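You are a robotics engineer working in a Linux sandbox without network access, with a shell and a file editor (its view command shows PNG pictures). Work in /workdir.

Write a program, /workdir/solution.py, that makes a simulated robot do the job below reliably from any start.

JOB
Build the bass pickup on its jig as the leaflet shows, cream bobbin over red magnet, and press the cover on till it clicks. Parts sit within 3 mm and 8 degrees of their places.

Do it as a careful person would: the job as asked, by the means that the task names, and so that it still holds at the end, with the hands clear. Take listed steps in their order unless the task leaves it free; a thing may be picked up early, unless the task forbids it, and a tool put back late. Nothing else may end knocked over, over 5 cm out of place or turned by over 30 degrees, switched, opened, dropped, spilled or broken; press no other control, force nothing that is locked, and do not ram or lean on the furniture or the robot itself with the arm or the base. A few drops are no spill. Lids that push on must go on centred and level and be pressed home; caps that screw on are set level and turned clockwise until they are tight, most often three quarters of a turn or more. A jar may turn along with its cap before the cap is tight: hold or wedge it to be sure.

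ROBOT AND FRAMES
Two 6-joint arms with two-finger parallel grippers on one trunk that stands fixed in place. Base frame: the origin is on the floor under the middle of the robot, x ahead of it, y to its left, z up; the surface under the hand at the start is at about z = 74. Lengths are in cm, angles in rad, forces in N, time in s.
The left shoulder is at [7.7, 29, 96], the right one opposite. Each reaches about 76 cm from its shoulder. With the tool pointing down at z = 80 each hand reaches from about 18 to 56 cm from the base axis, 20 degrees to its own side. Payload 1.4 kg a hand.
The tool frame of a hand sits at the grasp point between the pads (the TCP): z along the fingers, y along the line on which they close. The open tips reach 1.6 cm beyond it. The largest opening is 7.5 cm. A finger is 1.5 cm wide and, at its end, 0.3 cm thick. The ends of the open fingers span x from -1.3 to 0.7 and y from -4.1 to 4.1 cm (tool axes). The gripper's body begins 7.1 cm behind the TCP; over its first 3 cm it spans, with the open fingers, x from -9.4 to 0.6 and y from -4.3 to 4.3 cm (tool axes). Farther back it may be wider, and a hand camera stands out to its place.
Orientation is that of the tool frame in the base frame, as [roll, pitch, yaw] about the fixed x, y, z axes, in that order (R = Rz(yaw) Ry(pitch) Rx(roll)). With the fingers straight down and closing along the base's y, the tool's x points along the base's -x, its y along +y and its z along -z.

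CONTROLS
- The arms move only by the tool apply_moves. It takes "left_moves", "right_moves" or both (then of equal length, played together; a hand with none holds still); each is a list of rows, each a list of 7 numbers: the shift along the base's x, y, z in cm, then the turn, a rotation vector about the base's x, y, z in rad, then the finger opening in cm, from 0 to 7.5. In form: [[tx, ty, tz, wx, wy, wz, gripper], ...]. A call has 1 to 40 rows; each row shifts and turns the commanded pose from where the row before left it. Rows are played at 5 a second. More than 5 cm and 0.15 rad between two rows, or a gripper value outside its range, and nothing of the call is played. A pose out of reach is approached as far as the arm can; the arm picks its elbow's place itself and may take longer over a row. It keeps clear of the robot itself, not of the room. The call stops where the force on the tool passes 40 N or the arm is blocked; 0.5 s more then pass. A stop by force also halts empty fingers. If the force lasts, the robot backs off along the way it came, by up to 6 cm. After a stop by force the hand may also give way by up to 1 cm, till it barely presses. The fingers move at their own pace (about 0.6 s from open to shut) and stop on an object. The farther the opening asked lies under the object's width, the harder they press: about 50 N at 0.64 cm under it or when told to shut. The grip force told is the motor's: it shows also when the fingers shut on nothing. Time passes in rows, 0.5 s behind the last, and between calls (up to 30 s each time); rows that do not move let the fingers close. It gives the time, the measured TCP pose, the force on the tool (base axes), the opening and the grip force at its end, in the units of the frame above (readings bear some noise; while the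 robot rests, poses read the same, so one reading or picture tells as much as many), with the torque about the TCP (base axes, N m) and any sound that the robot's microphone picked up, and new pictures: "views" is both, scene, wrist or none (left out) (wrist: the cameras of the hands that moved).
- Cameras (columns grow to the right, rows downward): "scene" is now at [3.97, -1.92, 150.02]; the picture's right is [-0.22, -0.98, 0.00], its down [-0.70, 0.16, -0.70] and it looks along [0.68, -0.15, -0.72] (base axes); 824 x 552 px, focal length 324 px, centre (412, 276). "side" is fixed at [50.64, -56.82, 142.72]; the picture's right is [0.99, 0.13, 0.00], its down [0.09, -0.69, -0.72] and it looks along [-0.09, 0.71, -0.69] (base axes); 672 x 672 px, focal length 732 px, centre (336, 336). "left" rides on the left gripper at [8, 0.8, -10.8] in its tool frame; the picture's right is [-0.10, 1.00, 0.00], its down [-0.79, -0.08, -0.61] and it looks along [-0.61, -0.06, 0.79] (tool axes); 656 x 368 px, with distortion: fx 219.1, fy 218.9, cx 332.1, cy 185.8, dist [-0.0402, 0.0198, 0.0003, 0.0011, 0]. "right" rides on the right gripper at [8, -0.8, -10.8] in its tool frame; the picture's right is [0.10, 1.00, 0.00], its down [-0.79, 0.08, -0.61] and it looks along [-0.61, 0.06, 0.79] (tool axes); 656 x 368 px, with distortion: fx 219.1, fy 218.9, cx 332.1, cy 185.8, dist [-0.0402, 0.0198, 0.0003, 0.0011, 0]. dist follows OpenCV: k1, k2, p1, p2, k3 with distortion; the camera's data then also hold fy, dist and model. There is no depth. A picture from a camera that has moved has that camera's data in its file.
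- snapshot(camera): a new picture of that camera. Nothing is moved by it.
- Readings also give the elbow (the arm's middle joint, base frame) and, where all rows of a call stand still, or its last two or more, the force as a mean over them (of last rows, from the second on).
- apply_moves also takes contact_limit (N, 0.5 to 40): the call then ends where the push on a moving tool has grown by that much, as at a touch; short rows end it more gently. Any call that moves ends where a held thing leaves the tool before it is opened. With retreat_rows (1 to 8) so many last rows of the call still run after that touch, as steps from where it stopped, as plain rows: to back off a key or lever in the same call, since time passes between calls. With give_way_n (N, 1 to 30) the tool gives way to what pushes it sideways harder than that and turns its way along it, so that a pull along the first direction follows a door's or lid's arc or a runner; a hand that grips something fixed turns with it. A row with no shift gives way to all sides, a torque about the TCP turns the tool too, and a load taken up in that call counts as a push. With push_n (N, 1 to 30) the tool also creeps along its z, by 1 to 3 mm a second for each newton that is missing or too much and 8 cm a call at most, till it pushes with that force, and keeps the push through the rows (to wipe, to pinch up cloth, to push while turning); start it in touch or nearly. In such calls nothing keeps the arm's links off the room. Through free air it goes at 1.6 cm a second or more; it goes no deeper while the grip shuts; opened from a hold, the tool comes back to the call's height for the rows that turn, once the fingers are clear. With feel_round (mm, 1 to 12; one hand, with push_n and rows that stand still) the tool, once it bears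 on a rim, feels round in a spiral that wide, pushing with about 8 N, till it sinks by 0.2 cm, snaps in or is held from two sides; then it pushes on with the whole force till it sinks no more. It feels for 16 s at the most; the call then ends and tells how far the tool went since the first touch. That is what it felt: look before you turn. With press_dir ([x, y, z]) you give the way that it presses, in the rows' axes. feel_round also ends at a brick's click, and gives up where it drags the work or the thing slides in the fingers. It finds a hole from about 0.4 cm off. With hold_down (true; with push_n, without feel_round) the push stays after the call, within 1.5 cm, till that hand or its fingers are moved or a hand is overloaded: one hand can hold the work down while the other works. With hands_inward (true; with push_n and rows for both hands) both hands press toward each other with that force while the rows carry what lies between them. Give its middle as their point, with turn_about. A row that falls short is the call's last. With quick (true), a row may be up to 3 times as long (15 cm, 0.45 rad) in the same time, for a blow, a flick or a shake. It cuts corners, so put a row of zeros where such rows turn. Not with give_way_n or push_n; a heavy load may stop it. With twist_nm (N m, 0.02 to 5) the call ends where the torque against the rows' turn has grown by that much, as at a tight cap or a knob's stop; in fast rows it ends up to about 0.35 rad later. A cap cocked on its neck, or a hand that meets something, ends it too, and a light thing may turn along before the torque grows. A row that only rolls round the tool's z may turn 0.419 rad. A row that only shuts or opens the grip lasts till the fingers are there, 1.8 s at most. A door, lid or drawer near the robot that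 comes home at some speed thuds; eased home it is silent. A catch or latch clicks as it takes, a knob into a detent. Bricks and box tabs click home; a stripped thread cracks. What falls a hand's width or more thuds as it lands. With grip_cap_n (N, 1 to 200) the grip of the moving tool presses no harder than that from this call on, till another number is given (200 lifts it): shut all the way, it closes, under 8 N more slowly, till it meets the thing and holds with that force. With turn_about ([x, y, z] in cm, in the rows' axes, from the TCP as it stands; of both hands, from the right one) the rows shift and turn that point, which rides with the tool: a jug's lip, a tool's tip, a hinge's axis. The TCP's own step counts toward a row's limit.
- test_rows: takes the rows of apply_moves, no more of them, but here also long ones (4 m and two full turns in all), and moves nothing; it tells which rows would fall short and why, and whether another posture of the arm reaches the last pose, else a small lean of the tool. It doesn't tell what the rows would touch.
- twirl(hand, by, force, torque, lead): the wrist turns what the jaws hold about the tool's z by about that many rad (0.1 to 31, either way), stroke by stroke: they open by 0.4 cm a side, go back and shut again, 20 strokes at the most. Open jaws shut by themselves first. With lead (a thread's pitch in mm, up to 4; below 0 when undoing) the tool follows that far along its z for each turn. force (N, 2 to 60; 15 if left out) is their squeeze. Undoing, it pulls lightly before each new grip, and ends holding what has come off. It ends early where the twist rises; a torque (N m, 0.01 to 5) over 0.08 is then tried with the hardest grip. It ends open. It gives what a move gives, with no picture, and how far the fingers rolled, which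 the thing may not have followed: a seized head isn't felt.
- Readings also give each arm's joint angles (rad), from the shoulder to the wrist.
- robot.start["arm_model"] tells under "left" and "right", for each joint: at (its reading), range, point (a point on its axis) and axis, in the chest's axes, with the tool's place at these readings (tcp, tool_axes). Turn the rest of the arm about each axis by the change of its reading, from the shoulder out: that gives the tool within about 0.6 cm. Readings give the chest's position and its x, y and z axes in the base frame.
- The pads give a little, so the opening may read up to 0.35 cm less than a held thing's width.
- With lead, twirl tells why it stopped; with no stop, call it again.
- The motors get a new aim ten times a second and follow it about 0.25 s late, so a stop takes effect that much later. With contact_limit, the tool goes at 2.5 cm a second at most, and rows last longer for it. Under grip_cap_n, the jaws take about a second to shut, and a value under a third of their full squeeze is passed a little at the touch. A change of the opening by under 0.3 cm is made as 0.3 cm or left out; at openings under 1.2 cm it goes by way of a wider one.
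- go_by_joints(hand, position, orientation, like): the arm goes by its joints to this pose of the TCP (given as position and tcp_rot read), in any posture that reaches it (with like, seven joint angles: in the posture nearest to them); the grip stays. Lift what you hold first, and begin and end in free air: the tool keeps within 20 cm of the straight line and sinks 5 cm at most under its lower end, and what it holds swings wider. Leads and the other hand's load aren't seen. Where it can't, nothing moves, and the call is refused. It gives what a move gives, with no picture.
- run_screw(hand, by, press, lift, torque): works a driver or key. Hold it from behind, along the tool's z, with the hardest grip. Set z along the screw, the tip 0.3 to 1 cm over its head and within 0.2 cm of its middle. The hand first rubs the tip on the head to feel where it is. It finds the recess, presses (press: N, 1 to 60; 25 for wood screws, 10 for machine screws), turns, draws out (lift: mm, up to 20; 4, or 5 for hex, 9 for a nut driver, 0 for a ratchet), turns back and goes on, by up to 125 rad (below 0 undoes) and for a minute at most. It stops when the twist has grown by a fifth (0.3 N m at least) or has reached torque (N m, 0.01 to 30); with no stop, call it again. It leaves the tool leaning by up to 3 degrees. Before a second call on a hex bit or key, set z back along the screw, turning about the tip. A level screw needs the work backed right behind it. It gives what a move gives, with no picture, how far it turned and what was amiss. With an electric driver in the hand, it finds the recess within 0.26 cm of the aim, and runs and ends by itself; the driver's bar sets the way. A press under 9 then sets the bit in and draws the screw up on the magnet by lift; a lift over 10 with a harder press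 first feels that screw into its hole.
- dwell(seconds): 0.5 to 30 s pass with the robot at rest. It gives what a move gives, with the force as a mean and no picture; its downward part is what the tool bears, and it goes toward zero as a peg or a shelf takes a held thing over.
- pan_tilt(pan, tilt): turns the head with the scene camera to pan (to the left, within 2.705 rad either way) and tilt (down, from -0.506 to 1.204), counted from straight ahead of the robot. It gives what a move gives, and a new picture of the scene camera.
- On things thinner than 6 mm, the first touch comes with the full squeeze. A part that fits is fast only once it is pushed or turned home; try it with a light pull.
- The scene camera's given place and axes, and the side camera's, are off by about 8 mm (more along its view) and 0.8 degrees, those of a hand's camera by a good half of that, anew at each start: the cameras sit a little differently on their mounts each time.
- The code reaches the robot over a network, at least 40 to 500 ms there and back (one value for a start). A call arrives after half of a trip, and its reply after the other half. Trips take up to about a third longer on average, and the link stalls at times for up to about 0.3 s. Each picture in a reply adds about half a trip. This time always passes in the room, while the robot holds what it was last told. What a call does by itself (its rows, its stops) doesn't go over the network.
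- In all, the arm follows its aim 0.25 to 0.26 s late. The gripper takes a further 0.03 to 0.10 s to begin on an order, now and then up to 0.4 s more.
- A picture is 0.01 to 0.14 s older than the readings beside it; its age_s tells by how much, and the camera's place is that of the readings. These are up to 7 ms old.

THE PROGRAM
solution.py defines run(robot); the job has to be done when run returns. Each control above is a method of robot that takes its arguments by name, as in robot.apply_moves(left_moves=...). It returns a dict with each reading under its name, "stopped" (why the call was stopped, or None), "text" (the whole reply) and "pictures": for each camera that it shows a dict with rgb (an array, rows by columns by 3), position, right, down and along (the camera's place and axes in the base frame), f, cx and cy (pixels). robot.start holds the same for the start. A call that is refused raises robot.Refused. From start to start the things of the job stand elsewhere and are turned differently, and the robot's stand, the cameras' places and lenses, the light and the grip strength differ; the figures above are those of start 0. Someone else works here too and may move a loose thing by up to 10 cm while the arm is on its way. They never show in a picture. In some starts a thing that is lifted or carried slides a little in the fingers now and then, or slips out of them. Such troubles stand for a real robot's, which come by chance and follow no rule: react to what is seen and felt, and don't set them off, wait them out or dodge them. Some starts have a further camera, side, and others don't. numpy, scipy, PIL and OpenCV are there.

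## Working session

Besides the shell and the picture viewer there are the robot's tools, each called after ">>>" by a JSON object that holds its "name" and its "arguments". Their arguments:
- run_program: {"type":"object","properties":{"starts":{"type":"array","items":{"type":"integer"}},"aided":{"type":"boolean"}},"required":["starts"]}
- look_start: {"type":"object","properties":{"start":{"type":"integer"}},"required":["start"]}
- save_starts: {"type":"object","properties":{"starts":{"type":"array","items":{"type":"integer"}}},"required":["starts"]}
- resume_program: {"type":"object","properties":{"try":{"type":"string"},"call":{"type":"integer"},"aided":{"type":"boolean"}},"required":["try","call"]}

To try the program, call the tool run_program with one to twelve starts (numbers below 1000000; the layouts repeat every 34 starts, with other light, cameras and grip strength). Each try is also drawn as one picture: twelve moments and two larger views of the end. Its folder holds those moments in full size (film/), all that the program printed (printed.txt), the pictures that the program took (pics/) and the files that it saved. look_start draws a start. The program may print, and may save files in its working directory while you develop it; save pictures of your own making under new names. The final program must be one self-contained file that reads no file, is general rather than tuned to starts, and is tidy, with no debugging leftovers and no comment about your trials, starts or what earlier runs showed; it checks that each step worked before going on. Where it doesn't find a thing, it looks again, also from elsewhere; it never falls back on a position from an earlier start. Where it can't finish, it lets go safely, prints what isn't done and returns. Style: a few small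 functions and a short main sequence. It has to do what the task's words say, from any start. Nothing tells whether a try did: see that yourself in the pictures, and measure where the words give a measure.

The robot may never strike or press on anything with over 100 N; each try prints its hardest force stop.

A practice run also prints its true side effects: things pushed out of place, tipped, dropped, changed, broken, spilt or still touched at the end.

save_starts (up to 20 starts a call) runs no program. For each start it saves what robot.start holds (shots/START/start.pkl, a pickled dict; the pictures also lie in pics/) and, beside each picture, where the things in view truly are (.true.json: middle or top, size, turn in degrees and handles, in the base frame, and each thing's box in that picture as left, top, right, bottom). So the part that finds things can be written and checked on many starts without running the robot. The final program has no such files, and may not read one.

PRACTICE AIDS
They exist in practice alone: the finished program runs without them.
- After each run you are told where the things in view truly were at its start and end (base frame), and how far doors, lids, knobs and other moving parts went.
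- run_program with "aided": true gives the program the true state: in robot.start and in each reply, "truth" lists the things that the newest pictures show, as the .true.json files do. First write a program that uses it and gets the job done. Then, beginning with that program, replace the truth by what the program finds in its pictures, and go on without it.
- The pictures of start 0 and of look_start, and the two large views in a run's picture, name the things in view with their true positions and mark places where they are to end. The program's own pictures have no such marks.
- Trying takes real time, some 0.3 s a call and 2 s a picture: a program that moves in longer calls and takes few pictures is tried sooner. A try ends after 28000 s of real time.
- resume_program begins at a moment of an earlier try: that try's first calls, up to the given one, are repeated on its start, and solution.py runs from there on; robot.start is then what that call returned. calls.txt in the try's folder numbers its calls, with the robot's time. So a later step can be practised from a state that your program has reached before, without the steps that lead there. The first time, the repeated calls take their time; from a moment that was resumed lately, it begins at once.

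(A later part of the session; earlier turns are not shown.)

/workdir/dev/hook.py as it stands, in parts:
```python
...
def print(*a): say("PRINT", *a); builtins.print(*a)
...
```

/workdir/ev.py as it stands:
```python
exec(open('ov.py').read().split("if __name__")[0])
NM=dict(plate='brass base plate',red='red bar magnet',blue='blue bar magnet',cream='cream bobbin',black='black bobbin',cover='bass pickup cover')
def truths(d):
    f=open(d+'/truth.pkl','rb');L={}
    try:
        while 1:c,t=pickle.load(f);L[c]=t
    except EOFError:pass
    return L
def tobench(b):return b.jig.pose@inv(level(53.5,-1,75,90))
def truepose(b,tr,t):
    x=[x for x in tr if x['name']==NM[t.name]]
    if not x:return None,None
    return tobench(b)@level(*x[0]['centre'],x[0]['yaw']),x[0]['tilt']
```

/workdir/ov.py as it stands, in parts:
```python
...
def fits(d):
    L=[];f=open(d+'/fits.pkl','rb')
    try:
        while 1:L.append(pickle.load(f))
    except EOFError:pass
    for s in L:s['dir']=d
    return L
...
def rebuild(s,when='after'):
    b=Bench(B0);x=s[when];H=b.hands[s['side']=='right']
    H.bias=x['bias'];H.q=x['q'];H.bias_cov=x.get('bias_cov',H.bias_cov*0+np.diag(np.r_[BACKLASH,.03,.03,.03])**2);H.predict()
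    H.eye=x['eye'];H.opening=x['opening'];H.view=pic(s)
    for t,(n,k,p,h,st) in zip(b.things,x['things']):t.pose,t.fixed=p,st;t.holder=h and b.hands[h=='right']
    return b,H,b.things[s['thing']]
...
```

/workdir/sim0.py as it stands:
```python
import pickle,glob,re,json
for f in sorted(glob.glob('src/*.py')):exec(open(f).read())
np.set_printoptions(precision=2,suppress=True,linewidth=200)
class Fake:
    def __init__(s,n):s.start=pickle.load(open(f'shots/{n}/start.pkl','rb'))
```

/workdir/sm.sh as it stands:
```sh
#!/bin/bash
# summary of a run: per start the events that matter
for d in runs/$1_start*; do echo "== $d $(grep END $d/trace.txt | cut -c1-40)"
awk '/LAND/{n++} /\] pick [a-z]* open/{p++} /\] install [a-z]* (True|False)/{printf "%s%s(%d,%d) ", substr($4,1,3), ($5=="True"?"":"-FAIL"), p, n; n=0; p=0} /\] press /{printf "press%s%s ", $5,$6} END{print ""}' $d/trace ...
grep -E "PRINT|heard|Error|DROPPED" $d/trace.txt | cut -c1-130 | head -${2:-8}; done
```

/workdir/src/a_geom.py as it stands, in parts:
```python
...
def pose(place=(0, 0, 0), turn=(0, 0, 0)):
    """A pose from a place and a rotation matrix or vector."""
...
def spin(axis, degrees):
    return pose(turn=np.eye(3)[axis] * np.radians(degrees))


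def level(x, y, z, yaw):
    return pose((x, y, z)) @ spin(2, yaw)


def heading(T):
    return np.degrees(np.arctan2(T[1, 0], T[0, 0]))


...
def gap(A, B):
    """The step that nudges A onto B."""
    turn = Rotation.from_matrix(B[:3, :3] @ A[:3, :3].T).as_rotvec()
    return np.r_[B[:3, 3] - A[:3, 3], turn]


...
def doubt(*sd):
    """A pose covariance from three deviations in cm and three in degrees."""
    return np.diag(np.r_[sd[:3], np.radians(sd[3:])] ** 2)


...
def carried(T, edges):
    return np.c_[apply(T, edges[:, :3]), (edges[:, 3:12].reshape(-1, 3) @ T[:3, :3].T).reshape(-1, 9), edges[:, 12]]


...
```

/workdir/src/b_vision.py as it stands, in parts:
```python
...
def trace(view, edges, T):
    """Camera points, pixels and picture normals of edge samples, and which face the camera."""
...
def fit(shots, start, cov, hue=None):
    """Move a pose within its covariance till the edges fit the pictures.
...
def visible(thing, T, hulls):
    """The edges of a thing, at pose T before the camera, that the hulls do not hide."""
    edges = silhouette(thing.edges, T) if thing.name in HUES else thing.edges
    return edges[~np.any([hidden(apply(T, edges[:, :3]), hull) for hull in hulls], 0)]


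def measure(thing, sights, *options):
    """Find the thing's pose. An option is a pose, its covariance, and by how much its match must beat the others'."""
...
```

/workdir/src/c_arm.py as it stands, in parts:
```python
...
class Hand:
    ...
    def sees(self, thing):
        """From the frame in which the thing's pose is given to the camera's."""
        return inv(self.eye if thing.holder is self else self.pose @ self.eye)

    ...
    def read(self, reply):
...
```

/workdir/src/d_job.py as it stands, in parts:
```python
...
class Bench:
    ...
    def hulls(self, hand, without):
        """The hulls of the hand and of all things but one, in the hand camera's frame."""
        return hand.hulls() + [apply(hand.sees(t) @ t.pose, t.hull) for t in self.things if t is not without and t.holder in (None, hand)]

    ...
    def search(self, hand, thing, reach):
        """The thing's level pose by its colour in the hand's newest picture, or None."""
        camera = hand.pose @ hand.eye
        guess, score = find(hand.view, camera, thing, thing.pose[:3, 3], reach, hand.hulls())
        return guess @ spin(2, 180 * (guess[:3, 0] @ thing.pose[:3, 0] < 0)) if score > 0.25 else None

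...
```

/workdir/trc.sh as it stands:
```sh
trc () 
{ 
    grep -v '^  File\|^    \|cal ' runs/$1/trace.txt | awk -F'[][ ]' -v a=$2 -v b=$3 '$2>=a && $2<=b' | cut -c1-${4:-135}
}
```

>>> {"name": "run_program", "arguments": {"starts": [40,41,42,43,44,45], "aided": true}}

```text
start 40: the program ran to its end; ended at 1267 s after 497 calls; force stops 0; side effects: none; picture: runs/022_start40/film.png
truly, at the start (base frame, cm): brass base plate middle [44.0, 14.2, 76.0], turned -90.0 degrees; red bar magnet middle [48.3, 13.1, 74.3], turned -86.0 degrees; cream bobbin middle [41.0, 2.4, 74.6], turned -78.0 degrees; blue bar magnet middle [57.2, 12.3, 74.3], turned -92.0 degrees; black bobbin middle [37.2, -9.6, 74.6], turned -76.0 degrees; pole piece middle [48.6, -14.1, 75.5], turned -90.0 degrees; pole piece middle [48.6, -17.9, 75.5], turned -90.0 degrees; pole piece middle [52.2, -14.1, 75.5], turned -90.0 degrees; pole piece middle [52.2, -17.9, 75.5], turned -90.0 degrees; pole piece middle [55.8, -14.1, 75.5], turned -90.0 degrees; pole piece middle [55.8, -17.9, 75.5], turned -90.0 degrees; pole piece middle [59.4, -14.1, 75.5], turned -90.0 degrees; pole piece middle [59.4, -17.9, 75.5], turned -90.0 degrees; bass pickup cover middle [62.3, 15.9, 75.0], turned -88.0 degrees; thumb nut middle [42.1, 48.1, 89.7], turned -90.0 degrees; valve cage middle [42.1, 38.0, 86.0], turned -90.0 degrees
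truly, at the end (base frame, cm): brass base plate middle [53.5, -1.0, 76.8], turned -90.0 degrees; red bar magnet middle [52.4, -1.1, 76.5], turned -90.0 degrees; cream bobbin middle [52.4, -1.0, 77.4], turned -90.0 degrees; blue bar magnet middle [54.6, -0.9, 76.5], turned -90.0 degrees; black bobbin middle [54.5, -1.0, 77.4], turned -90.0 degrees; pole piece middle [54.5, -0.1, 77.7], turned -92.0 degrees; pole piece middle [54.6, 1.9, 77.7], turned -91.0 degrees; pole piece middle [54.5, -4.0, 77.7], turned -94.0 degrees; pole piece middle [54.5, -2.0, 77.7], turned -90.0 degrees; pole piece middle [52.3, 0.0, 77.7], turned 146.0 degrees; pole piece middle [52.4, 1.9, 77.7], turned -91.0 degrees; pole piece middle [52.4, -4.0, 77.7], turned -93.0 degrees; pole piece middle [52.4, -2.0, 77.7], turned -90.0 degrees; bass pickup cover middle [53.5, -1.0, 77.3], turned -90.0 degrees; thumb nut middle [42.1, 27.9, 89.7], turned -90.0 degrees; valve cage middle [42.1, 38.0, 86.0], turned -90.0 degrees
truly, parts that move: amplifier tone knob turns from -135 (shut) to 135 (open) degrees: -135 at the start, -135 to -135 on the way, -135 at the end
pole: injected: the held thing left the tool; trying again
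pole: injected: the held thing left the tool; trying again
pole: injected: the held thing left the tool; trying again
pole: injected: the held thing left the tool; trying again
The pickup is built and its cover has clicked.

start 41: the program ran to its end; ended at 1265 s after 470 calls; force stops 0; side effects: none; picture: runs/022_start41/film.png
truly, at the start (base frame, cm): brass base plate middle [44.0, 14.2, 76.0], turned -90.0 degrees; red bar magnet middle [51.4, 14.3, 75.2], turned -87.0 degrees; cream bobbin middle [38.0, -3.4, 74.6], turned -103.0 degrees; blue bar magnet middle [54.9, 14.3, 75.2], turned -85.0 degrees; black bobbin middle [43.5, -5.9, 74.6], turned -78.0 degrees; pole piece middle [48.6, -14.1, 75.5], turned -90.0 degrees; pole piece middle [48.6, -17.9, 75.5], turned -90.0 degrees; pole piece middle [52.2, -14.1, 75.5], turned -90.0 degrees; pole piece middle [52.2, -17.9, 75.5], turned -90.0 degrees; pole piece middle [55.8, -14.1, 75.5], turned -90.0 degrees; pole piece middle [55.8, -17.9, 75.5], turned -90.0 degrees; pole piece middle [59.4, -14.1, 75.5], turned -90.0 degrees; pole piece middle [59.4, -17.9, 75.5], turned -90.0 degrees; bass pickup cover middle [62.2, 15.0, 75.0], turned -97.0 degrees; thumb nut middle [42.1, 48.1, 89.7], turned -90.0 degrees; valve cage middle [42.1, 38.0, 86.0], turned -90.0 degrees
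truly, at the end (base frame, cm): brass base plate middle [53.5, -1.0, 76.8], turned -90.0 degrees; red bar magnet middle [52.4, -1.1, 76.5], turned 90.0 degrees; cream bobbin middle [52.4, -1.0, 77.4], turned -90.0 degrees; blue bar magnet middle [54.6, -0.9, 76.5], turned 90.0 degrees; black bobbin middle [54.5, -1.0, 77.4], turned -90.0 degrees; pole piece middle [54.5, -0.1, 77.7], turned -90.0 degrees; pole piece middle [54.5, 1.9, 77.7], turned -92.0 degrees; pole piece middle [54.5, -4.0, 77.7], turned -92.0 degrees; pole piece middle [54.5, -2.0, 77.7], turned -92.0 degrees; pole piece middle [52.4, -0.1, 77.7], turned -91.0 degrees; pole piece middle [52.4, 1.9, 77.7], turned -91.0 degrees; pole piece middle [52.4, -4.0, 77.7], turned -67.0 degrees; pole piece middle [52.4, -2.0, 77.7], turned -146.0 degrees; bass pickup cover middle [53.5, -1.0, 77.3], turned -90.0 degrees; thumb nut middle [42.1, 27.9, 89.7], turned -90.0 degrees; valve cage middle [42.1, 38.0, 86.0], turned -90.0 degrees
truly, parts that move: amplifier tone knob turns from -135 (shut) to 135 (open) degrees: -135 at the start, -135 to -135 on the way, -135 at the end
pole: injected: the held thing left the tool; trying again
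pole: injected: the held thing left the tool; trying again
pole: it is not where it was seen; trying again
pole: it is not where it was seen; trying again
pole: it is not where it was seen; trying again
pole: injected: the held thing left the tool; trying again
The pickup is built and its cover has clicked.

start 42: the program ran to its end; ended at 1073 s after 441 calls; force stops 0; side effects: none; picture: runs/022_start42/film.png
truly, at the start (base frame, cm): brass base plate middle [44.0, 14.2, 76.0], turned -90.0 degrees; red bar magnet middle [50.9, 14.2, 75.2], turned -90.0 degrees; cream bobbin middle [39.4, 1.7, 74.6], turned -83.0 degrees; blue bar magnet middle [55.1, 14.2, 75.2], turned -90.0 degrees; black bobbin middle [44.2, -8.2, 74.6], turned -96.0 degrees; pole piece middle [48.6, -14.1, 75.5], turned -90.0 degrees; pole piece middle [48.6, -17.9, 75.5], turned -90.0 degrees; pole piece middle [52.2, -14.1, 75.5], turned -90.0 degrees; pole piece middle [52.2, -17.9, 75.5], turned -90.0 degrees; pole piece middle [55.8, -14.1, 75.5], turned -90.0 degrees; pole piece middle [55.8, -17.9, 75.5], turned -90.0 degrees; pole piece middle [59.4, -14.1, 75.5], turned -90.0 degrees; pole piece middle [59.4, -17.9, 75.5], turned -90.0 degrees; bass pickup cover middle [61.1, 15.2, 75.0], turned -69.0 degrees; thumb nut middle [42.1, 48.1, 89.7], turned -90.0 degrees; valve cage middle [42.1, 38.0, 86.0], turned -90.0 degrees
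truly, at the end (base frame, cm): brass base plate middle [53.5, -1.0, 76.8], turned -90.0 degrees; red bar magnet middle [52.4, -1.1, 76.5], turned 90.0 degrees; cream bobbin middle [52.4, -1.0, 77.4], turned -90.0 degrees; blue bar magnet middle [54.6, -1.1, 76.5], turned -90.0 degrees; black bobbin middle [54.6, -1.0, 77.4], turned -90.0 degrees; pole piece middle [54.6, 0.0, 77.7], turned -89.0 degrees; pole piece middle [54.6, 1.9, 77.7], turned -90.0 degrees; pole piece middle [54.6, -3.9, 77.7], turned -90.0 degrees; pole piece middle [54.6, -2.0, 77.7], turned -90.0 degrees; pole piece middle [52.3, -0.1, 77.7], turned -96.0 degrees; pole piece middle [52.4, 1.9, 77.7], turned -90.0 degrees; pole piece middle [52.4, -4.0, 77.7], turned -90.0 degrees; pole piece middle [52.4, -2.0, 77.7], turned -90.0 degrees; bass pickup cover middle [53.5, -1.0, 77.3], turned -90.0 degrees; thumb nut middle [42.1, 27.9, 89.7], turned -90.0 degrees; valve cage middle [42.1, 38.0, 86.0], turned -90.0 degrees
truly, parts that move: amplifier tone knob turns from -135 (shut) to 135 (open) degrees: -135 at the start, -135 to -135 on the way, -135 at the end
pole: injected: the held thing left the tool; trying again
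pole: injected: the held thing left the tool; trying again
pole: injected: the held thing left the tool; trying again
The pickup is built and its cover has clicked.

start 43: the program ran to its end; ended at 1671 s after 626 calls; force stops 0; side effects: none; picture: runs/022_start43/film.png
truly, at the start (base frame, cm): brass base plate middle [44.0, 14.2, 76.0], turned -90.0 degrees; red bar magnet middle [49.2, 13.7, 74.3], turned -94.0 degrees; cream bobbin middle [38.7, 1.6, 74.6], turned -96.0 degrees; blue bar magnet middle [57.1, 11.9, 74.3], turned -91.0 degrees; black bobbin middle [45.5, -8.8, 74.6], turned -90.0 degrees; pole piece middle [48.6, -14.1, 75.5], turned -90.0 degrees; pole piece middle [48.6, -17.9, 75.5], turned -90.0 degrees; pole piece middle [52.2, -14.1, 75.5], turned -90.0 degrees; pole piece middle [52.2, -17.9, 75.5], turned -90.0 degrees; pole piece middle [55.8, -14.1, 75.5], turned -92.0 degrees; pole piece middle [55.8, -17.9, 75.5], turned -90.0 degrees; pole piece middle [59.4, -14.1, 75.5], turned -90.0 degrees; pole piece middle [59.4, -17.9, 75.5], turned -90.0 degrees; bass pickup cover middle [62.8, 14.0, 75.0], turned -85.0 degrees; thumb nut middle [42.1, 48.1, 89.7], turned -90.0 degrees; valve cage middle [42.1, 38.0, 86.0], turned -90.0 degrees
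truly, at the end (base frame, cm): brass base plate middle [53.5, -1.0, 76.8], turned -90.0 degrees; red bar magnet middle [52.3, -1.1, 76.5], turned 90.0 degrees; cream bobbin middle [52.3, -1.0, 77.4], turned -90.0 degrees; blue bar magnet middle [54.6, -1.0, 76.5], turned -90.0 degrees; black bobbin middle [54.5, -1.0, 77.4], turned -90.0 degrees; pole piece middle [54.5, -0.1, 77.7], turned -90.0 degrees; pole piece middle [54.5, 1.9, 77.7], turned -90.0 degrees; pole piece middle [54.6, -4.0, 77.7], turned -78.0 degrees; pole piece middle [54.5, -2.0, 77.7], turned -90.0 degrees; pole piece middle [52.3, 0.0, 77.7], turned -95.0 degrees; pole piece middle [52.3, 1.9, 77.7], turned -34.0 degrees; pole piece middle [52.3, -4.0, 77.7], turned -149.0 degrees; pole piece middle [52.3, -2.0, 77.7], turned -91.0 degrees; bass pickup cover middle [53.5, -1.0, 77.3], turned -90.0 degrees; thumb nut middle [42.1, 27.9, 89.7], turned -90.0 degrees; valve cage middle [42.1, 38.0, 86.0], turned -90.0 degrees
truly, parts that move: amplifier tone knob turns from -135 (shut) to 135 (open) degrees: -135 at the start, -135 to -135 on the way, -135 at the end
blue: it is not where it was seen; trying again
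pole: injected: the held thing left the tool; trying again
pole: injected: the held thing left the tool; trying again
pole: it is not in the hand; trying again
pole: injected: the held thing left the tool; trying again
pole: injected: the held thing left the tool; trying again
pole: injected: the held thing left the tool; trying again
The pickup is built and its cover has clicked.

start 44: the program ran to its end; ended at 1239 s after 394 calls; force stops 0; side effects: none; picture: runs/022_start44/film.png
truly, at the start (base frame, cm): brass base plate middle [44.0, 14.2, 76.0], turned -90.0 degrees; red bar magnet middle [49.6, 16.1, 74.3], turned -88.0 degrees; cream bobbin middle [39.9, 0.6, 74.6], turned -104.0 degrees; blue bar magnet middle [56.8, 18.1, 74.3], turned -99.0 degrees; black bobbin middle [43.8, -12.7, 74.6], turned -98.0 degrees; pole piece middle [48.6, -14.1, 75.5], turned -90.0 degrees; pole piece middle [48.6, -17.9, 75.5], turned -90.0 degrees; pole piece middle [52.2, -14.1, 75.5], turned -90.0 degrees; pole piece middle [52.2, -17.9, 75.5], turned -90.0 degrees; pole piece middle [55.8, -14.1, 75.5], turned -90.0 degrees; pole piece middle [55.8, -17.9, 75.5], turned -90.0 degrees; pole piece middle [59.4, -14.1, 75.5], turned -90.0 degrees; pole piece middle [59.4, -17.9, 75.5], turned -90.0 degrees; bass pickup cover middle [62.1, 8.1, 75.0], turned -86.0 degrees; thumb nut middle [42.1, 27.9, 89.7], turned -90.0 degrees; flannel middle [35.5, -53.4, 76.0], its own corners [[31.9, -41.4, 74.2], [35.3, -52.5, 74.1], [46.6, -61.9, 75.8], [30.9, -51.9, 74.2]], 24% lying open
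truly, at the end (base frame, cm): brass base plate middle [53.5, -1.0, 76.8], turned -90.0 degrees; red bar magnet middle [52.5, -1.0, 76.5], turned 90.0 degrees; cream bobbin middle [39.9, 0.6, 74.6], turned -104.0 degrees; blue bar magnet middle [58.6, 18.1, 74.3], turned -104.0 degrees; black bobbin middle [43.8, -12.7, 74.6], turned -98.0 degrees; pole piece middle [48.6, -14.1, 75.5], turned -90.0 degrees; pole piece middle [48.6, -17.9, 75.5], turned -90.0 degrees; pole piece middle [52.2, -14.1, 75.5], turned -90.0 degrees; pole piece middle [52.2, -17.9, 75.5], turned -90.0 degrees; pole piece middle [55.8, -14.1, 75.5], turned -90.0 degrees; pole piece middle [55.8, -17.9, 75.5], turned -90.0 degrees; pole piece middle [59.4, -14.1, 75.5], turned -90.0 degrees; pole piece middle [59.4, -17.9, 75.5], turned -90.0 degrees; bass pickup cover middle [62.1, 8.1, 75.0], turned -86.0 degrees; thumb nut middle [42.1, 27.9, 89.7], turned -90.0 degrees; valve cage middle [42.1, 38.0, 86.0], turned -90.0 degrees
truly, parts that move: amplifier tone knob turns from -135 (shut) to 135 (open) degrees: -135 at the start, -135 to -135 on the way, -135 at the end
blue: the hand does not get where it should; trying again
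blue: the hand does not get where it should; trying again
blue: the hand does not get where it should; trying again
blue: the hand does not get where it should; trying again
blue: the hand does not get where it should; trying again
blue: the hand does not get where it should; trying again
blue: the hand does not get where it should; trying again
blue: the hand does not get where it should; trying again
blue: the hand does not get where it should; trying again
blue: the hand does not get where it should; trying again
blue: the hand does not get where it should; trying again
blue: stopped in row 3 (left hand): the held thing left the tool; the commanded pose is now the measured one; trying again
blue: the hand does not get where it should; trying again
blue: the hand does not get where it should; trying again
blue: the hand does not get where it should; trying again
blue: the hand does not get where it should; trying again
Not done: the blue does not go into its place. Not in place: blue, cream, black, pole, pole, pole, pole, pole, pole, pole, pole, cover

start 45: the program ran to its end; ended at 1129 s after 411 calls; force stops 0; side effects: none; picture: runs/022_start45/film.png
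truly, at the start (base frame, cm): brass base plate middle [44.0, 14.2, 76.0], turned -90.0 degrees; red bar magnet middle [49.4, 12.1, 74.3], turned -96.0 degrees; cream bobbin middle [40.7, 1.9, 74.6], turned -89.0 degrees; blue bar magnet middle [56.6, 18.9, 74.3], turned -81.0 degrees; black bobbin middle [38.0, -10.1, 74.6], turned -112.0 degrees; pole piece middle [48.6, -14.1, 75.5], turned -90.0 degrees; pole piece middle [48.6, -17.9, 75.5], turned -90.0 degrees; pole piece middle [52.2, -14.1, 75.5], turned -90.0 degrees; pole piece middle [52.2, -17.9, 75.5], turned -90.0 degrees; pole piece middle [55.8, -14.1, 75.5], turned -90.0 degrees; pole piece middle [55.8, -17.9, 75.5], turned -90.0 degrees; pole piece middle [59.4, -14.1, 75.5], turned -90.0 degrees; pole piece middle [59.4, -17.9, 75.5], turned -90.0 degrees; bass pickup cover middle [63.5, 4.3, 75.0], turned -79.0 degrees; thumb nut middle [42.1, 27.9, 89.7], turned -90.0 degrees; flannel middle [35.5, -53.4, 76.0], its own corners [[31.9, -41.4, 74.2], [35.3, -52.5, 74.1], [46.6, -61.9, 75.8], [30.9, -51.9, 74.2]], 24% lying open
truly, at the end (base frame, cm): brass base plate middle [53.5, -1.0, 76.8], turned -90.0 degrees; red bar magnet middle [52.4, -1.2, 76.5], turned -90.0 degrees; cream bobbin middle [52.3, -1.0, 77.4], turned -90.0 degrees; blue bar magnet middle [54.6, -1.1, 76.5], turned -90.0 degrees; black bobbin middle [54.6, -1.1, 77.4], turned -90.0 degrees; pole piece middle [54.5, -0.1, 77.7], turned -89.0 degrees; pole piece middle [54.5, 1.9, 77.7], turned -90.0 degrees; pole piece middle [54.6, -4.0, 77.7], turned -90.0 degrees; pole piece middle [54.6, -2.0, 77.7], turned -90.0 degrees; pole piece middle [55.8, -14.1, 75.5], turned -90.0 degrees; pole piece middle [56.4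, -2.8, 77.0], turned 21.0 degrees; pole piece middle [59.4, -14.1, 75.5], turned -90.0 degrees; pole piece middle [59.4, -17.9, 75.5], turned -90.0 degrees; bass pickup cover middle [63.5, 4.3, 75.0], turned -79.0 degrees; thumb nut middle [42.1, 27.9, 89.7], turned -90.0 degrees; valve cage middle [42.1, 38.0, 86.0], turned -90.0 degrees
pole: injected: the held thing left the tool; trying again
pole: injected: the held thing left the tool; trying again
pole: injected: the held thing left the tool; trying again
pole: injected: the held thing left the tool; trying again
pole: no grasp reaches it; trying again
pole: no grasp reaches it; trying again
pole: no grasp reaches it; trying again
pole: no grasp reaches it; trying again
pole: no grasp reaches it; trying again
pole: no grasp reaches it; trying again
pole: no grasp reaches it; trying again
pole: no grasp reaches it; trying again
pole: no grasp reaches it; trying again
pole: no grasp reaches it; trying again
pole: no grasp reaches it; trying again
pole: no grasp reaches it; trying again
pole: no grasp reaches it; trying again
pole: no grasp reaches it; trying again
pole: no grasp reaches it; trying again
Not done: the pole does not go into its place. Not in place: pole, pole, pole, pole, cover
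```

```bash
cd /workdir; ./sm.sh 022 0; . ./trc.sh; trc 022_start44 60 130 150 | head -40
```

```text
== runs/022_start40 [497 1266s] END cpu 74 pics {'left': 48,
pla(1,1) red(2,2) blu(2,1) cre(1,1) bla(1,1) pol(1,1) pol(1,1) pol(1,1) pol(2,1) pol(2,2) pol(3,1) pol(1,1) pol(1,2) cov(1,1) press(True,[-0.4, 
== runs/022_start41 [470 1265s] END cpu 75 pics {'left': 34,
pla(1,1) red(2,1) blu(2,2) cre(1,2) bla(1,1) pol(1,1) pol(1,1) pol(1,1) pol(1,1) pol(1,1) pol(2,1) pol(3,2) pol(1,0) cov(1,2) press(True,[0.6, 
== runs/022_start42 [441 1073s] END cpu 62 pics {'left': 36,
pla(1,1) red(2,1) blu(2,1) cre(1,1) bla(1,1) pol(1,1) pol(2,1) pol(1,2) pol(1,1) pol(2,1) pol(2,1) pol(1,1) pol(1,1) cov(1,2) press(True,[0.4, 
== runs/022_start43 [626 1671s] END cpu 103 pics {'left': 34
pla(1,1) red(2,1) blu(2,1) cre(1,1) bla(2,15) pol(1,1) pol(1,2) pol(1,1) pol(1,0) pol(6,2) pol(2,1) pol(1,1) pol(3,1) cov(1,1) press(True,[0.7, 
== runs/022_start44 [394 1239s] END cpu 85 pics {'left': 46,
pla(1,1) red(2,1) 
== runs/022_start45 [411 1129s] END cpu 94 pics {'left': 20,
pla(1,1) red(2,1) blu(2,1) cre(1,1) bla(1,1) pol(2,1) pol(2,1) pol(1,1) pol(1,2) 
[61 183s]   r red 0.77#0 [0.75/189 dh 0.23] d 0.09/0.4 at[34.87 -1.19 74.33] -90 0
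[63 187s]   r red 0.74#0 [0.69/152 dh 0.18] d 0.03/0.0 at[34.87 -1.21 74.35] -90 0
[66 195s]   r red* 0.66#0 [0.71/162 dh 0.11] d 0.06/0.6 
[66 195s] pick red open 1.08 corner [-0.    0.02 -0.13]
[71 212s]   LAND [0.71/255 dh 0.03] 0.09/0.00 0.10/-0.09 0.10/0.33 0.03/-0.09 from [ 0.02 -0.05  1.5 ] to [ 0.01 -0.01  0.01 -0.04  0.09 -0.08] F3.3
[74 217s]   release [0.09 0.04 0.05] [0.17 0.12 0.05] [0.16 0.21 2.78] sag [  1.   2. -17.  10.  -3.  -1.]
[77 223s]   r red 0.64#9(0.00) [0.74/361 dh 0.07] d 0.16/179.9 OFF[ 0.05  0.01 -0.01  0.01  0.   -0.25]
[77 223s] install red True
[81 231s]   r blue 0.80#8(0.82) [0.93/23 0.93/23 dh 0.00] d 0.28/0.6 at[57.29 17.89 74.35] 80 0
[81 231s] plan blue left False tilt 32 yaw 80 at [ 0.    0.   -0.12] q [ 19.  62.  63.  51. 121. 101.]
[84 245s]   l blue 0.82#0 [0.00/0 0.00/0 dh 0.00] d 0.34/0.5 at[57.35 18.02 74.04] 81 0
[86 250s]   l blue 0.72#0 [0.00/0 0.00/0 dh 0.00] d 0.44/0.6 at[57.46 18.43 73.93] 81 1
[92 269s] pick MISHAP the hand does not get where it should
[92 269s] PRINT blue: the hand does not get where it should; trying again
[99 288s]   r blue 0.70#8(0.72) [0.92/20 0.92/20 dh 0.00] d 0.84/0.6 at[57.38 17.92 74.41] 80 0
[99 288s] plan blue left False tilt 32 yaw 80 at [ 0.    0.   -0.12] q [ 19.  62.  63.  51. 121. 101.]
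[102 301s]   l blue 0.78#0 [0.00/0 0.00/0 dh 0.00] d 0.39/0.5 at[57.38 18.01 74.03] 80 0
[106 312s]   l blue 0.71#0 [0.00/0 0.00/0 dh 0.00] d 0.53/0.8 at[57.55 18.5  73.89] 81 1
[112 331s] pick MISHAP the hand does not get where it should
[112 331s] PRINT blue: the hand does not get where it should; trying again
[119 350s]   r blue 0.60#8(0.63) [0.91/18 0.91/18 dh 0.00] d 0.60/0.2 at[57.79 18.04 74.24] 81 0
[119 350s] plan blue left False tilt 32 yaw 81 at [ 0.    0.   -0.12] q [ 19.  63.  60.  52. 121. 101.]
[122 364s]   l blue 0.77#0 [0.00/0 0.00/0 dh 0.00] d 0.50/1.0 at[57.48 18.2  73.88] 81 1
[127 379s]   l blue 0.70#0 [0.00/0 0.00/0 dh 0.00] d 0.62/0.7 at[57.64 18.78 73.72] 81 2
```

```bash
cd /workdir; cat t32.py; grep -n "blue" runs/022_start44/trace.txt | grep plan | cut -c1-130 | head -20
```

```text
exec(open('ev.py').read())
run,st=sys.argv[1].split(':');d=f'runs/{run}_start{st}';lo,hi=int(sys.argv[2]),int(sys.argv[3])
np.set_printoptions(precision=2,suppress=True,linewidth=200)
f=open(d+'/settle.pkl','rb');S=[]
try:
    while 1:S.append(pickle.load(f))
except EOFError:pass
F=fits(d)
for s in S:
    if lo<=s['call']<=hi:
        x=[a for a in F if a['call']==s['call']]
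        print(s['call'],s['g'][:3],'q',np.degrees(s['q']).round(1),'c-q',((s['cmd']-s['q'])*1e3).round(),'sag',(s['sag']*1e3).round(),s['way'],'bias',(x[-1]['after']['bias'][:6]*1e3).round() if x else '')
38:[81 231s] plan blue left False tilt 32 yaw 80 at [ 0.    0.   -0.12] q [ 19.  62.  63.  51. 121. 101.]
44:[99 288s] plan blue left False tilt 32 yaw 80 at [ 0.    0.   -0.12] q [ 19.  62.  63.  51. 121. 101.]
50:[119 350s] plan blue left False tilt 32 yaw 81 at [ 0.    0.   -0.12] q [ 19.  63.  60.  52. 121. 101.]
56:[140 417s] plan blue left False tilt 32 yaw 81 at [ 0.    0.   -0.12] q [ 19.  62.  62.  51. 121. 101.]
62:[161 484s] plan blue left False tilt 32 yaw 80 at [ 0.    0.   -0.12] q [ 19.  62.  62.  51. 121. 100.]
68:[182 550s] plan blue left False tilt 32 yaw 80 at [ 0.    0.   -0.12] q [ 19.  62.  62.  51. 121. 100.]
74:[203 616s] plan blue left False tilt 32 yaw 80 at [ 0.    0.   -0.12] q [ 19.  62.  61.  51. 121. 100.]
80:[223 680s] plan blue left False tilt 32 yaw 79 at [ 0.    0.   -0.12] q [ 19.  62.  62.  50. 121.  99.]
86:[244 747s] plan blue left False tilt 32 yaw 79 at [ 0.    0.   -0.12] q [ 18.  63.  61.  50. 121.  99.]
92:[265 813s] plan blue left False tilt 32 yaw 79 at [ 0.    0.   -0.12] q [ 18.  62.  61.  50. 121.  99.]
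98:[286 881s] plan blue left False tilt 32 yaw 80 at [ 0.    0.   -0.12] q [ 18.  64.  58.  52. 121.  99.]
104:[307 949s] plan blue left False tilt 27 yaw 76 at [ 0.    0.   -0.12] q [ 17.  67.  50.  60. 116.  94.]
111:[320 989s] plan blue left False tilt 32 yaw 76 at [ 0.    0.   -0.12] q [ 18.  64.  59.  49. 120.  95.]
117:[336 1042s] plan blue left False tilt 32 yaw 77 at [ 0.    0.   -0.12] q [ 18.  64.  59.  50. 120.  95.]
123:[357 1111s] plan blue left False tilt 32 yaw 77 at [ 0.    0.   -0.12] q [ 18.  65.  56.  51. 120.  95.]
129:[378 1181s] plan blue left False tilt 32 yaw 77 at [ 0.    0.   -0.12] q [ 18.  64.  58.  50. 120.  95.]
```

```bash
cd /workdir; python3 t32.py 022:44 84 93 | cut -c1-190; python3 ov.py 2 150,60,500,330 2 022:44 84 86; cat ov.py | head -50
```

```text
85 [-0.07  0.21 -0.06] q [ 18.5  60.8  62.7  51.8 121.1 101. ] c-q [ -5.  15.   4. -11. -11.  -7.] sag [ -1.  -3. -12.   6.  -3.   0.] [ 1 -1 -1  1  1  1] bias 
87 [ 0.2  -0.11  0.39] q [ 18.5  61.6  63.5  49.2 121.6 100.9] c-q [-6. 22.  6. -9. -9. -2.] sag [ -1.   2. -10.   7.  -2.   4.] [ 1 -1 -1  1  1  1] bias 
88 [0.02 0.04 0.37] q [ 18.5  61.7  63.5  49.8 121.9 101.3] c-q [ -6.  26.   9. -18. -13.  -6.] sag [-2.  7. -8. -1. -4.  3.] [ 1 -1 -1  1  1  1] bias 
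89 [ 0.22 -0.08  0.37] q [ 18.5  61.8  63.3  49.4 121.7 101.2] c-q [ -6.  29.  15. -19. -13.  -5.] sag [-2. 10. -2. -3. -5.  3.] [ 1 -1 -1  1  1  1] bias 
90 [-0.12  0.02  0.32] q [ 18.5  61.3  64.2  49.3 121.6 100.6] c-q [ -6.  40.   3. -18. -12.   5.] sag [ -2.  20. -11.  -2.  -4.   8.] [ 1 -1 -1  1  1  1] bias 
91 [ 0.25 -0.03  0.33] q [ 18.5  62.1  62.9  49.8 122.  101.4] c-q [ -7.  37.  19. -27. -18.  -5.] sag [-2. 19.  0. -9. -9.  4.] [ 1 -1 -1  1  1  1] bias 
92 [0.1  0.04 0.33] q [ 18.5  61.9  63.1  49.9 122.1 101.1] c-q [ -8.  39.  26. -36. -23.  -3.] sag [ -3.  21.   8. -18. -14.   5.] [ 1 -1 -1  1  1  1] bias 
# ov.py zoom crop cols run:start call... : overlay of logged looks (negative call: no overlay)
import sys,os
exec(open('sim0.py').read())
from PIL import Image
def fits(d):
    L=[];f=open(d+'/fits.pkl','rb')
    try:
        while 1:L.append(pickle.load(f))
    except EOFError:pass
    for s in L:s['dir']=d
    return L
def pic(s,side=None,k=None):
    p=sorted(glob.glob(f"{s['dir']}/pics/*_{side or s['side']}.png"))[k or s['pic']]
    j=json.load(open(p[:-3]+'json'));j['rgb']=np.array(Image.open(p).convert('RGB'));return View(j)
B0=Fake(0)
def rebuild(s,when='after'):
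    b=Bench(B0);x=s[when];H=b.hands[s['side']=='right']
    H.bias=x['bias'];H.q=x['q'];H.bias_cov=x.get('bias_cov',H.bias_cov*0+np.diag(np.r_[BACKLASH,.03,.03,.03])**2);H.predict()
    H.eye=x['eye'];H.opening=x['opening'];H.view=pic(s)
    for t,(n,k,p,h,st) in zip(b.things,x['things']):t.pose,t.fixed=p,st;t.holder=h and b.hands[h=='right']
    return b,H,b.things[s['thing']]
def draw(b,H,th,z=1,crop=None,gain=1):
    v=H.view;im=cv2.resize(np.clip(v.image*gain,0,255).astype(np.uint8)[...,::-1],None,fx=z,fy=z,interpolation=cv2.INTER_CUBIC)
    for t in th:
        P,uv,_,ok=trace(v,visible(t,H.sees(t)@t.pose,b.hulls(H,t)),H.sees(t)@t.pose)
        for u in uv[ok]:cv2.circle(im,tuple(np.round(((u+.5)*z-.5)*16).astype(int)),12,(0,255,0) if t is not th[-1] else (255,0,255),-1,cv2.LINE_AA,4)
    if crop:x0,y0,x1,y1=[int(c*z) for c in crop];im=im[y0:y1,x0:x1]
    return im.copy()
def sheet(ims,cols,out='m0.png'):
    while len(ims)%cols:ims.append(0*ims[0])
    cv2.imwrite(out,np.vstack([np.hstack(ims[i:i+cols]) for i in range(0,len(ims),cols)]))
if __name__=='__main__':
    z=float(sys.argv[1]);crop=None if sys.argv[2]=='-' else list(map(int,sys.argv[2].split(',')));ims=[]
    for a in sys.argv[4:]:
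        if not a.lstrip('-').isdigit():d='runs/'+a.replace(':','_start');L=fits(d);continue
        S=[x for x in L if x['call']==abs(int(a))];b,H,t=rebuild(S[-1]);t=b.things[max(x['thing'] for x in S)]
        im=draw(b,H,[x for x in b.things if x.fixed and x is not t]+[t] if int(a)>0 else [],z,crop);cv2.putText(im,a,(3,14),0,.5,(0,255,0),1);ims.append(im)
    sheet(ims,int(sys.argv[3]))
```

View /workdir/m0.png

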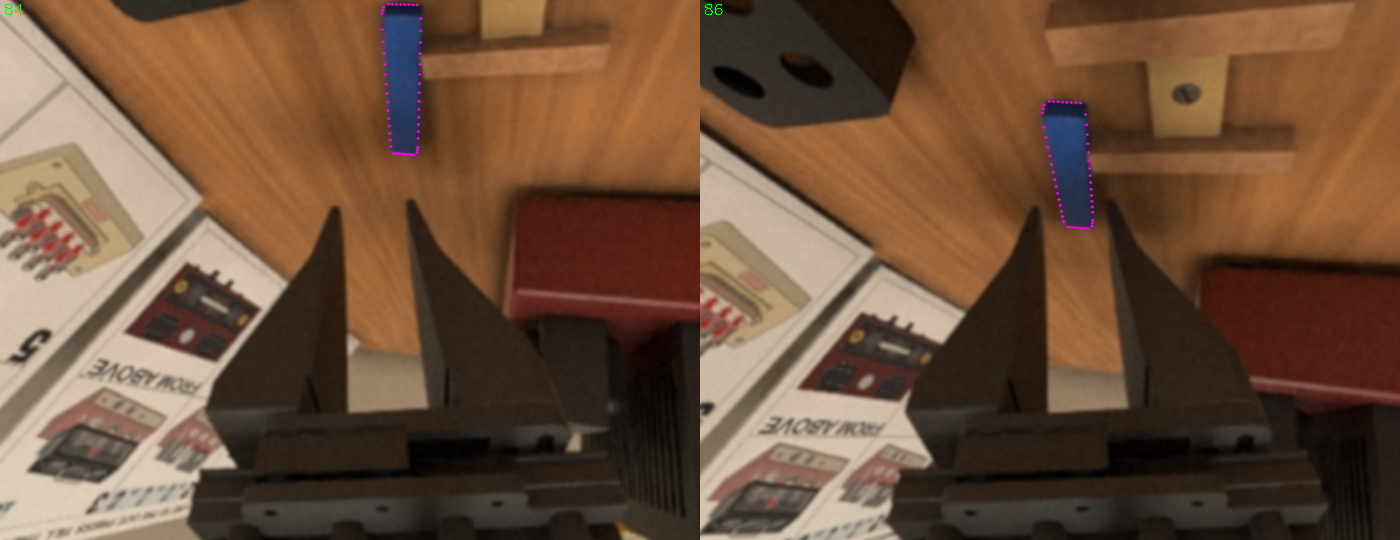

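```bash
cd /workdir; cat > t48.py <<'E'
# unoriented looks at a lying part: error of the part relative to the fingers, for several priors (reference: camera fitted on all true things)
exec(open('ev.py').read())
import glob
PRI=[(0.4,0.4,0.3,1,1,1),(0.4,0.4,0.15,2.5,2.5,2),(0.4,0.4,0.08,2.5,2.5,2),(0.4,0.4,0.3,3,3,2)]
for d in sorted(sum((glob.glob(f'runs/{r}_start*') for r in sys.argv[1:]),[])):
    TR=truths(d);F=fits(d);n=0
    calls={int(l[1:].split()[0]) for l in open(d+'/trace.txt') if re.search(r'\] +[lr] (red|blue|plate|cover|cream|black) [0-9.#()]+ \[\S+ \S+ dh 0.00\]',l)} if (re:=__import__('re')) else 0
    for x in F:
        if x['call'] not in calls or not x['thing'] or x.get('n')!=1 or x['call'] not in TR:continue
        b,H,t=rebuild(x,'before')
        if t.holder or t.name not in NM or t.fixed or norm(H.pose[:3,3]-t.pose[:3,3])>6:continue
        n+=1
        if n>4:break
        E=[];T0=t.pose.copy()
        for p in b.parts:
            if p.name in NM and not p.fixed:
                T,tl=truepose(b,TR[x['call']],p)
                if T is None or 3<tl<87 :continue
                if p.kind=='plate':T[2,3]-=0.675
                p.pose=T@spin(0,90*(tl>45));p.fixed=True
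        if not t.fixed:continue
        TT=t.pose.copy();b.rest.pose=tobench(b)@level(52.7,14.25,74.15,90);b.rest.fixed=True
        edges=np.vstack([carried(p.pose,visible(p,H.sees(p)@p.pose,b.hulls(H,p))) for p in b.things if p.fixed and p.kind!='pole'])
        f=fit([(H.view,edges,lambda T:inv(T@H.eye))],H.pose,doubt(.4,.4,.3,2.5,2.5,2))
        g=gap(H.pose,f.pose);ref=H.pose@inv(f.pose)@TT
        s=f"{d[5:]} {x['call']} {x['side'][0]} {t.name} {f.match:.2f}/{f.seen} hand {g[:3].round(2)} {np.degrees(g[3:]).round(1)}"
        for P in PRI:
            t.pose=level(*ref[:2,3],TT[2,3],heading(TT))@inv(level(*TT[:3,3],heading(TT)))@TT
            measure(t,[(H.view,H.sees(t),b.hulls(H,t))],(t.pose,doubt(0.12, 0.12, 0.06, 0.3, 0.3, 1)+doubt(*P),0))
            e=t.pose[:3,3]-ref[:3,3];s+=f" | {norm(e[:2]):.2f} {e[2]:+.2f}"
        print(s,flush=True)
E
python3 t48.py 019 021 022 2>&1 | cut -c1-170
```

```text
019_start12 18 r plate 0.66/438 hand [ 0.29 -0.35 -0.28] [-0.3  0.  -0.4] | 0.01 +0.02 | 0.00 +0.01 | 0.02 -0.01 | 0.01 +0.01
019_start12 21 r plate 0.63/384 hand [ 0.07 -0.1  -0.27] [-0.3 -0.1  0. ] | 0.01 +0.00 | 0.01 -0.00 | 0.02 -0.01 | 0.01 +0.00
019_start16 18 r plate 0.63/352 hand [ 0.25 -0.27 -0.14] [-0.4  0.  -0.3] | 0.02 +0.03 | 0.01 +0.02 | 0.00 +0.01 | 0.02 +0.03
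019_start16 20 r plate 0.64/317 hand [ 0.02 -0.04 -0.17] [-0.5 -0.  -0. ] | 0.01 +0.01 | 0.01 +0.00 | 0.01 +0.00 | 0.01 +0.01
019_start18 18 r plate 0.52/398 hand [ 0.27 -0.42 -0.34] [-0.5 -0.1 -0.3] | 0.02 +0.02 | 0.01 +0.02 | 0.02 -0.00 | 0.02 +0.02
019_start18 20 r plate 0.55/388 hand [ 0.06 -0.23 -0.35] [-0.6 -0.2  0.1] | 0.01 -0.00 | 0.01 -0.01 | 0.02 -0.02 | 0.01 -0.00
019_start18 48 l red 0.66/344 hand [0.14 0.35 0.09] [-0.7  0.2  0.1] | 0.01 +0.12 | 0.01 +0.11 | 0.02 +0.10 | 0.00 +0.13
019_start18 158 r cream 0.79/148 hand [ 0.    0.09 -0.05] [-0.  -0.5  0.5] | 0.02 +0.01 | 0.01 +0.00 | 0.01 -0.00 | 0.01 +0.01
019_start21 18 r plate 0.56/485 hand [ 0.47 -0.41 -0.28] [-0.4 -0.2 -0.3] | 0.04 +0.05 | 0.03 +0.04 | 0.01 +0.02 | 0.04 +0.05
019_start21 21 r plate 0.56/471 hand [ 0.31 -0.21 -0.29] [-0.4 -0.2  0. ] | 0.03 +0.03 | 0.02 +0.02 | 0.01 +0.01 | 0.03 +0.03
019_start4 18 r plate 0.53/351 hand [-0.02 -0.62 -0.29] [-0.2  0.3 -0.2] | 0.01 +0.02 | 0.01 +0.01 | 0.03 -0.00 | 0.01 +0.02
019_start4 21 r plate 0.52/313 hand [-0.24 -0.42 -0.29] [-0.3  0.2  0.2] | 0.02 -0.00 | 0.02 -0.01 | 0.03 -0.01 | 0.02 -0.00
019_start5 18 r plate 0.56/330 hand [ 0.37 -0.29 -0.29] [-0.2 -0.2 -0.3] | 0.02 +0.01 | 0.04 -0.00 | 0.05 -0.02 | 0.03 +0.01
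019_start5 20 r plate 0.60/288 hand [ 0.15 -0.09 -0.27] [-0.4 -0.4 -0. ] | 0.00 +0.00 | 0.01 -0.00 | 0.02 -0.01 | 0.00 +0.00
019_start6 18 r plate 0.56/438 hand [ 0.04 -0.28 -0.12] [-0.   0.2 -0.3] | 0.03 +0.04 | 0.03 +0.03 | 0.02 +0.03 | 0.03 +0.04
019_start6 21 r plate 0.54/440 hand [-0.21 -0.07 -0.12] [-0.1  0.  -0.1] | 0.01 +0.00 | 0.01 +0.00 | 0.01 +0.00 | 0.01 +0.00
019_start9 18 r plate 0.47/407 hand [ 0.25 -0.42 -0.32] [-0.  -0.2 -0.1] | 0.02 +0.03 | 0.01 +0.02 | 0.01 +0.01 | 0.02 +0.03
019_start9 21 r plate 0.43/370 hand [ 0.09 -0.28 -0.31] [-0.2 -0.2  0.2] | 0.02 +0.02 | 0.01 +0.02 | 0.00 +0.01 | 0.02 +0.02
021_start21 18 r plate 0.56/487 hand [ 0.4  -0.42 -0.3 ] [-0.3 -0.1 -0.3] | 0.04 +0.04 | 0.03 +0.03 | 0.01 +0.01 | 0.04 +0.04
021_start21 21 r plate 0.56/478 hand [ 0.23 -0.27 -0.32] [-0.5 -0.2  0.1] | 0.03 +0.03 | 0.02 +0.03 | 0.01 +0.01 | 0.03 +0.03
021_start4 18 r plate 0.52/346 hand [ 0.04 -0.56 -0.29] [-0.1  0.4 -0.1] | 0.02 -0.00 | 0.03 -0.01 | 0.05 -0.02 | 0.02 +0.00
021_start4 20 r plate 0.51/318 hand [-0.13 -0.4  -0.26] [-0.3  0.2  0.2] | 0.02 -0.00 | 0.03 -0.00 | 0.03 -0.01 | 0.03 -0.00
021_start5 18 r plate 0.56/324 hand [ 0.33 -0.28 -0.3 ] [-0.2 -0.1 -0.2] | 0.02 +0.01 | 0.03 +0.00 | 0.05 -0.01 | 0.02 +0.01
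021_start5 21 r plate 0.59/293 hand [ 0.15 -0.08 -0.29] [-0.3 -0.4  0. ] | 0.01 -0.00 | 0.02 -0.01 | 0.03 -0.02 | 0.01 -0.00
021_start6 18 r plate 0.53/440 hand [ 0.1  -0.25 -0.12] [ 0.   0.1 -0.4] | 0.03 +0.03 | 0.03 +0.03 | 0.02 +0.02 | 0.03 +0.03
021_start6 20 r plate 0.55/445 hand [-0.15 -0.03 -0.14] [-0.1  0.1 -0.1] | 0.01 +0.01 | 0.01 +0.01 | 0.01 +0.00 | 0.01 +0.01
022_start40 18 r plate 0.54/456 hand [ 0.19 -0.22 -0.11] [-0.1  0.  -0.4] | 0.02 +0.03 | 0.01 +0.02 | 0.01 +0.02 | 0.02 +0.03
022_start40 21 r plate 0.54/459 hand [-0.08  0.01 -0.13] [-0.1 -0.1 -0.1] | 0.00 +0.00 | 0.00 +0.00 | 0.01 -0.00 | 0.00 +0.00
022_start41 18 r plate 0.60/440 hand [ 0.1  -0.24 -0.21] [-0.2  0.  -0.3] | 0.03 +0.02 | 0.02 +0.02 | 0.00 +0.00 | 0.02 +0.02
022_start41 20 r plate 0.62/416 hand [-0.07 -0.07 -0.15] [-0.2 -0.1 -0. ] | 0.01 +0.00 | 0.01 -0.00 | 0.02 -0.01 | 0.01 +0.00
022_start41 44 l red 0.62/343 hand [ 0.06 -0.22  0.18] [-0.6  0.2 -0.4] | 0.04 +0.11 | 0.02 +0.15 | 0.01 +0.17 | 0.03 +0.13
022_start41 46 l red 0.59/324 hand [ 0.03 -0.15  0.18] [-0.6  0.1 -0.4] | 0.06 +0.05 | 0.02 +0.11 | 0.02 +0.15 | 0.05 +0.05
022_start42 18 r plate 0.64/458 hand [ 0.15 -0.43 -0.37] [-0.7 -0.   0. ] | 0.03 +0.01 | 0.02 +0.01 | 0.01 -0.01 | 0.03 +0.01
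022_start42 21 r plate 0.65/429 hand [ 0.01 -0.33 -0.35] [-0.6  0.   0.3] | 0.03 +0.01 | 0.02 +0.01 | 0.01 +0.00 | 0.03 +0.01
022_start43 18 r plate 0.53/426 hand [ 0.49 -0.43 -0.29] [-0.2 -0.2 -0.2] | 0.02 +0.04 | 0.01 +0.03 | 0.02 +0.01 | 0.02 +0.04
022_start43 21 r plate 0.53/405 hand [ 0.26 -0.31 -0.31] [-0.5 -0.1  0.4] | 0.06 +0.04 | 0.05 +0.04 | 0.04 +0.03 | 0.06 +0.04
022_start44 18 r plate 0.54/341 hand [ 0.12 -0.33 -0.18] [-0.  -0.1 -0.3] | 0.02 -0.00 | 0.03 -0.01 | 0.04 -0.02 | 0.02 -0.01
022_start44 20 r plate 0.49/316 hand [-0.08 -0.15 -0.19] [-0.4 -0.3  0.1] | 0.02 +0.01 | 0.01 +0.01 | 0.01 +0.00 | 0.02 +0.01
022_start44 45 l red 0.51/230 hand [ 0.02 -0.22  0.12] [ 0.2 -0.  -0.3] | 0.24 -0.14 | 0.17 -0.05 | 0.12 +0.03 | 0.25 -0.15
022_start44 86 l blue 0.55/218 hand [-0.01 -0.12  0.15] [0.1 0.1 0. ] | 0.37 -0.19 | 0.15 -0.05 | 0.03 +0.05 | 0.40 -0.21
022_start45 18 r plate 0.48/302 hand [ 0.21 -0.28 -0.26] [-0.5 -0.4  0. ] | 0.04 +0.03 | 0.02 +0.02 | 0.01 +0.00 | 0.03 +0.02
022_start45 20 r plate 0.52/350 hand [ 0.08 -0.15 -0.2 ] [-0.3 -0.4  0.1] | 0.01 +0.00 | 0.02 +0.00 | 0.03 -0.00 | 0.01 +0.00
```

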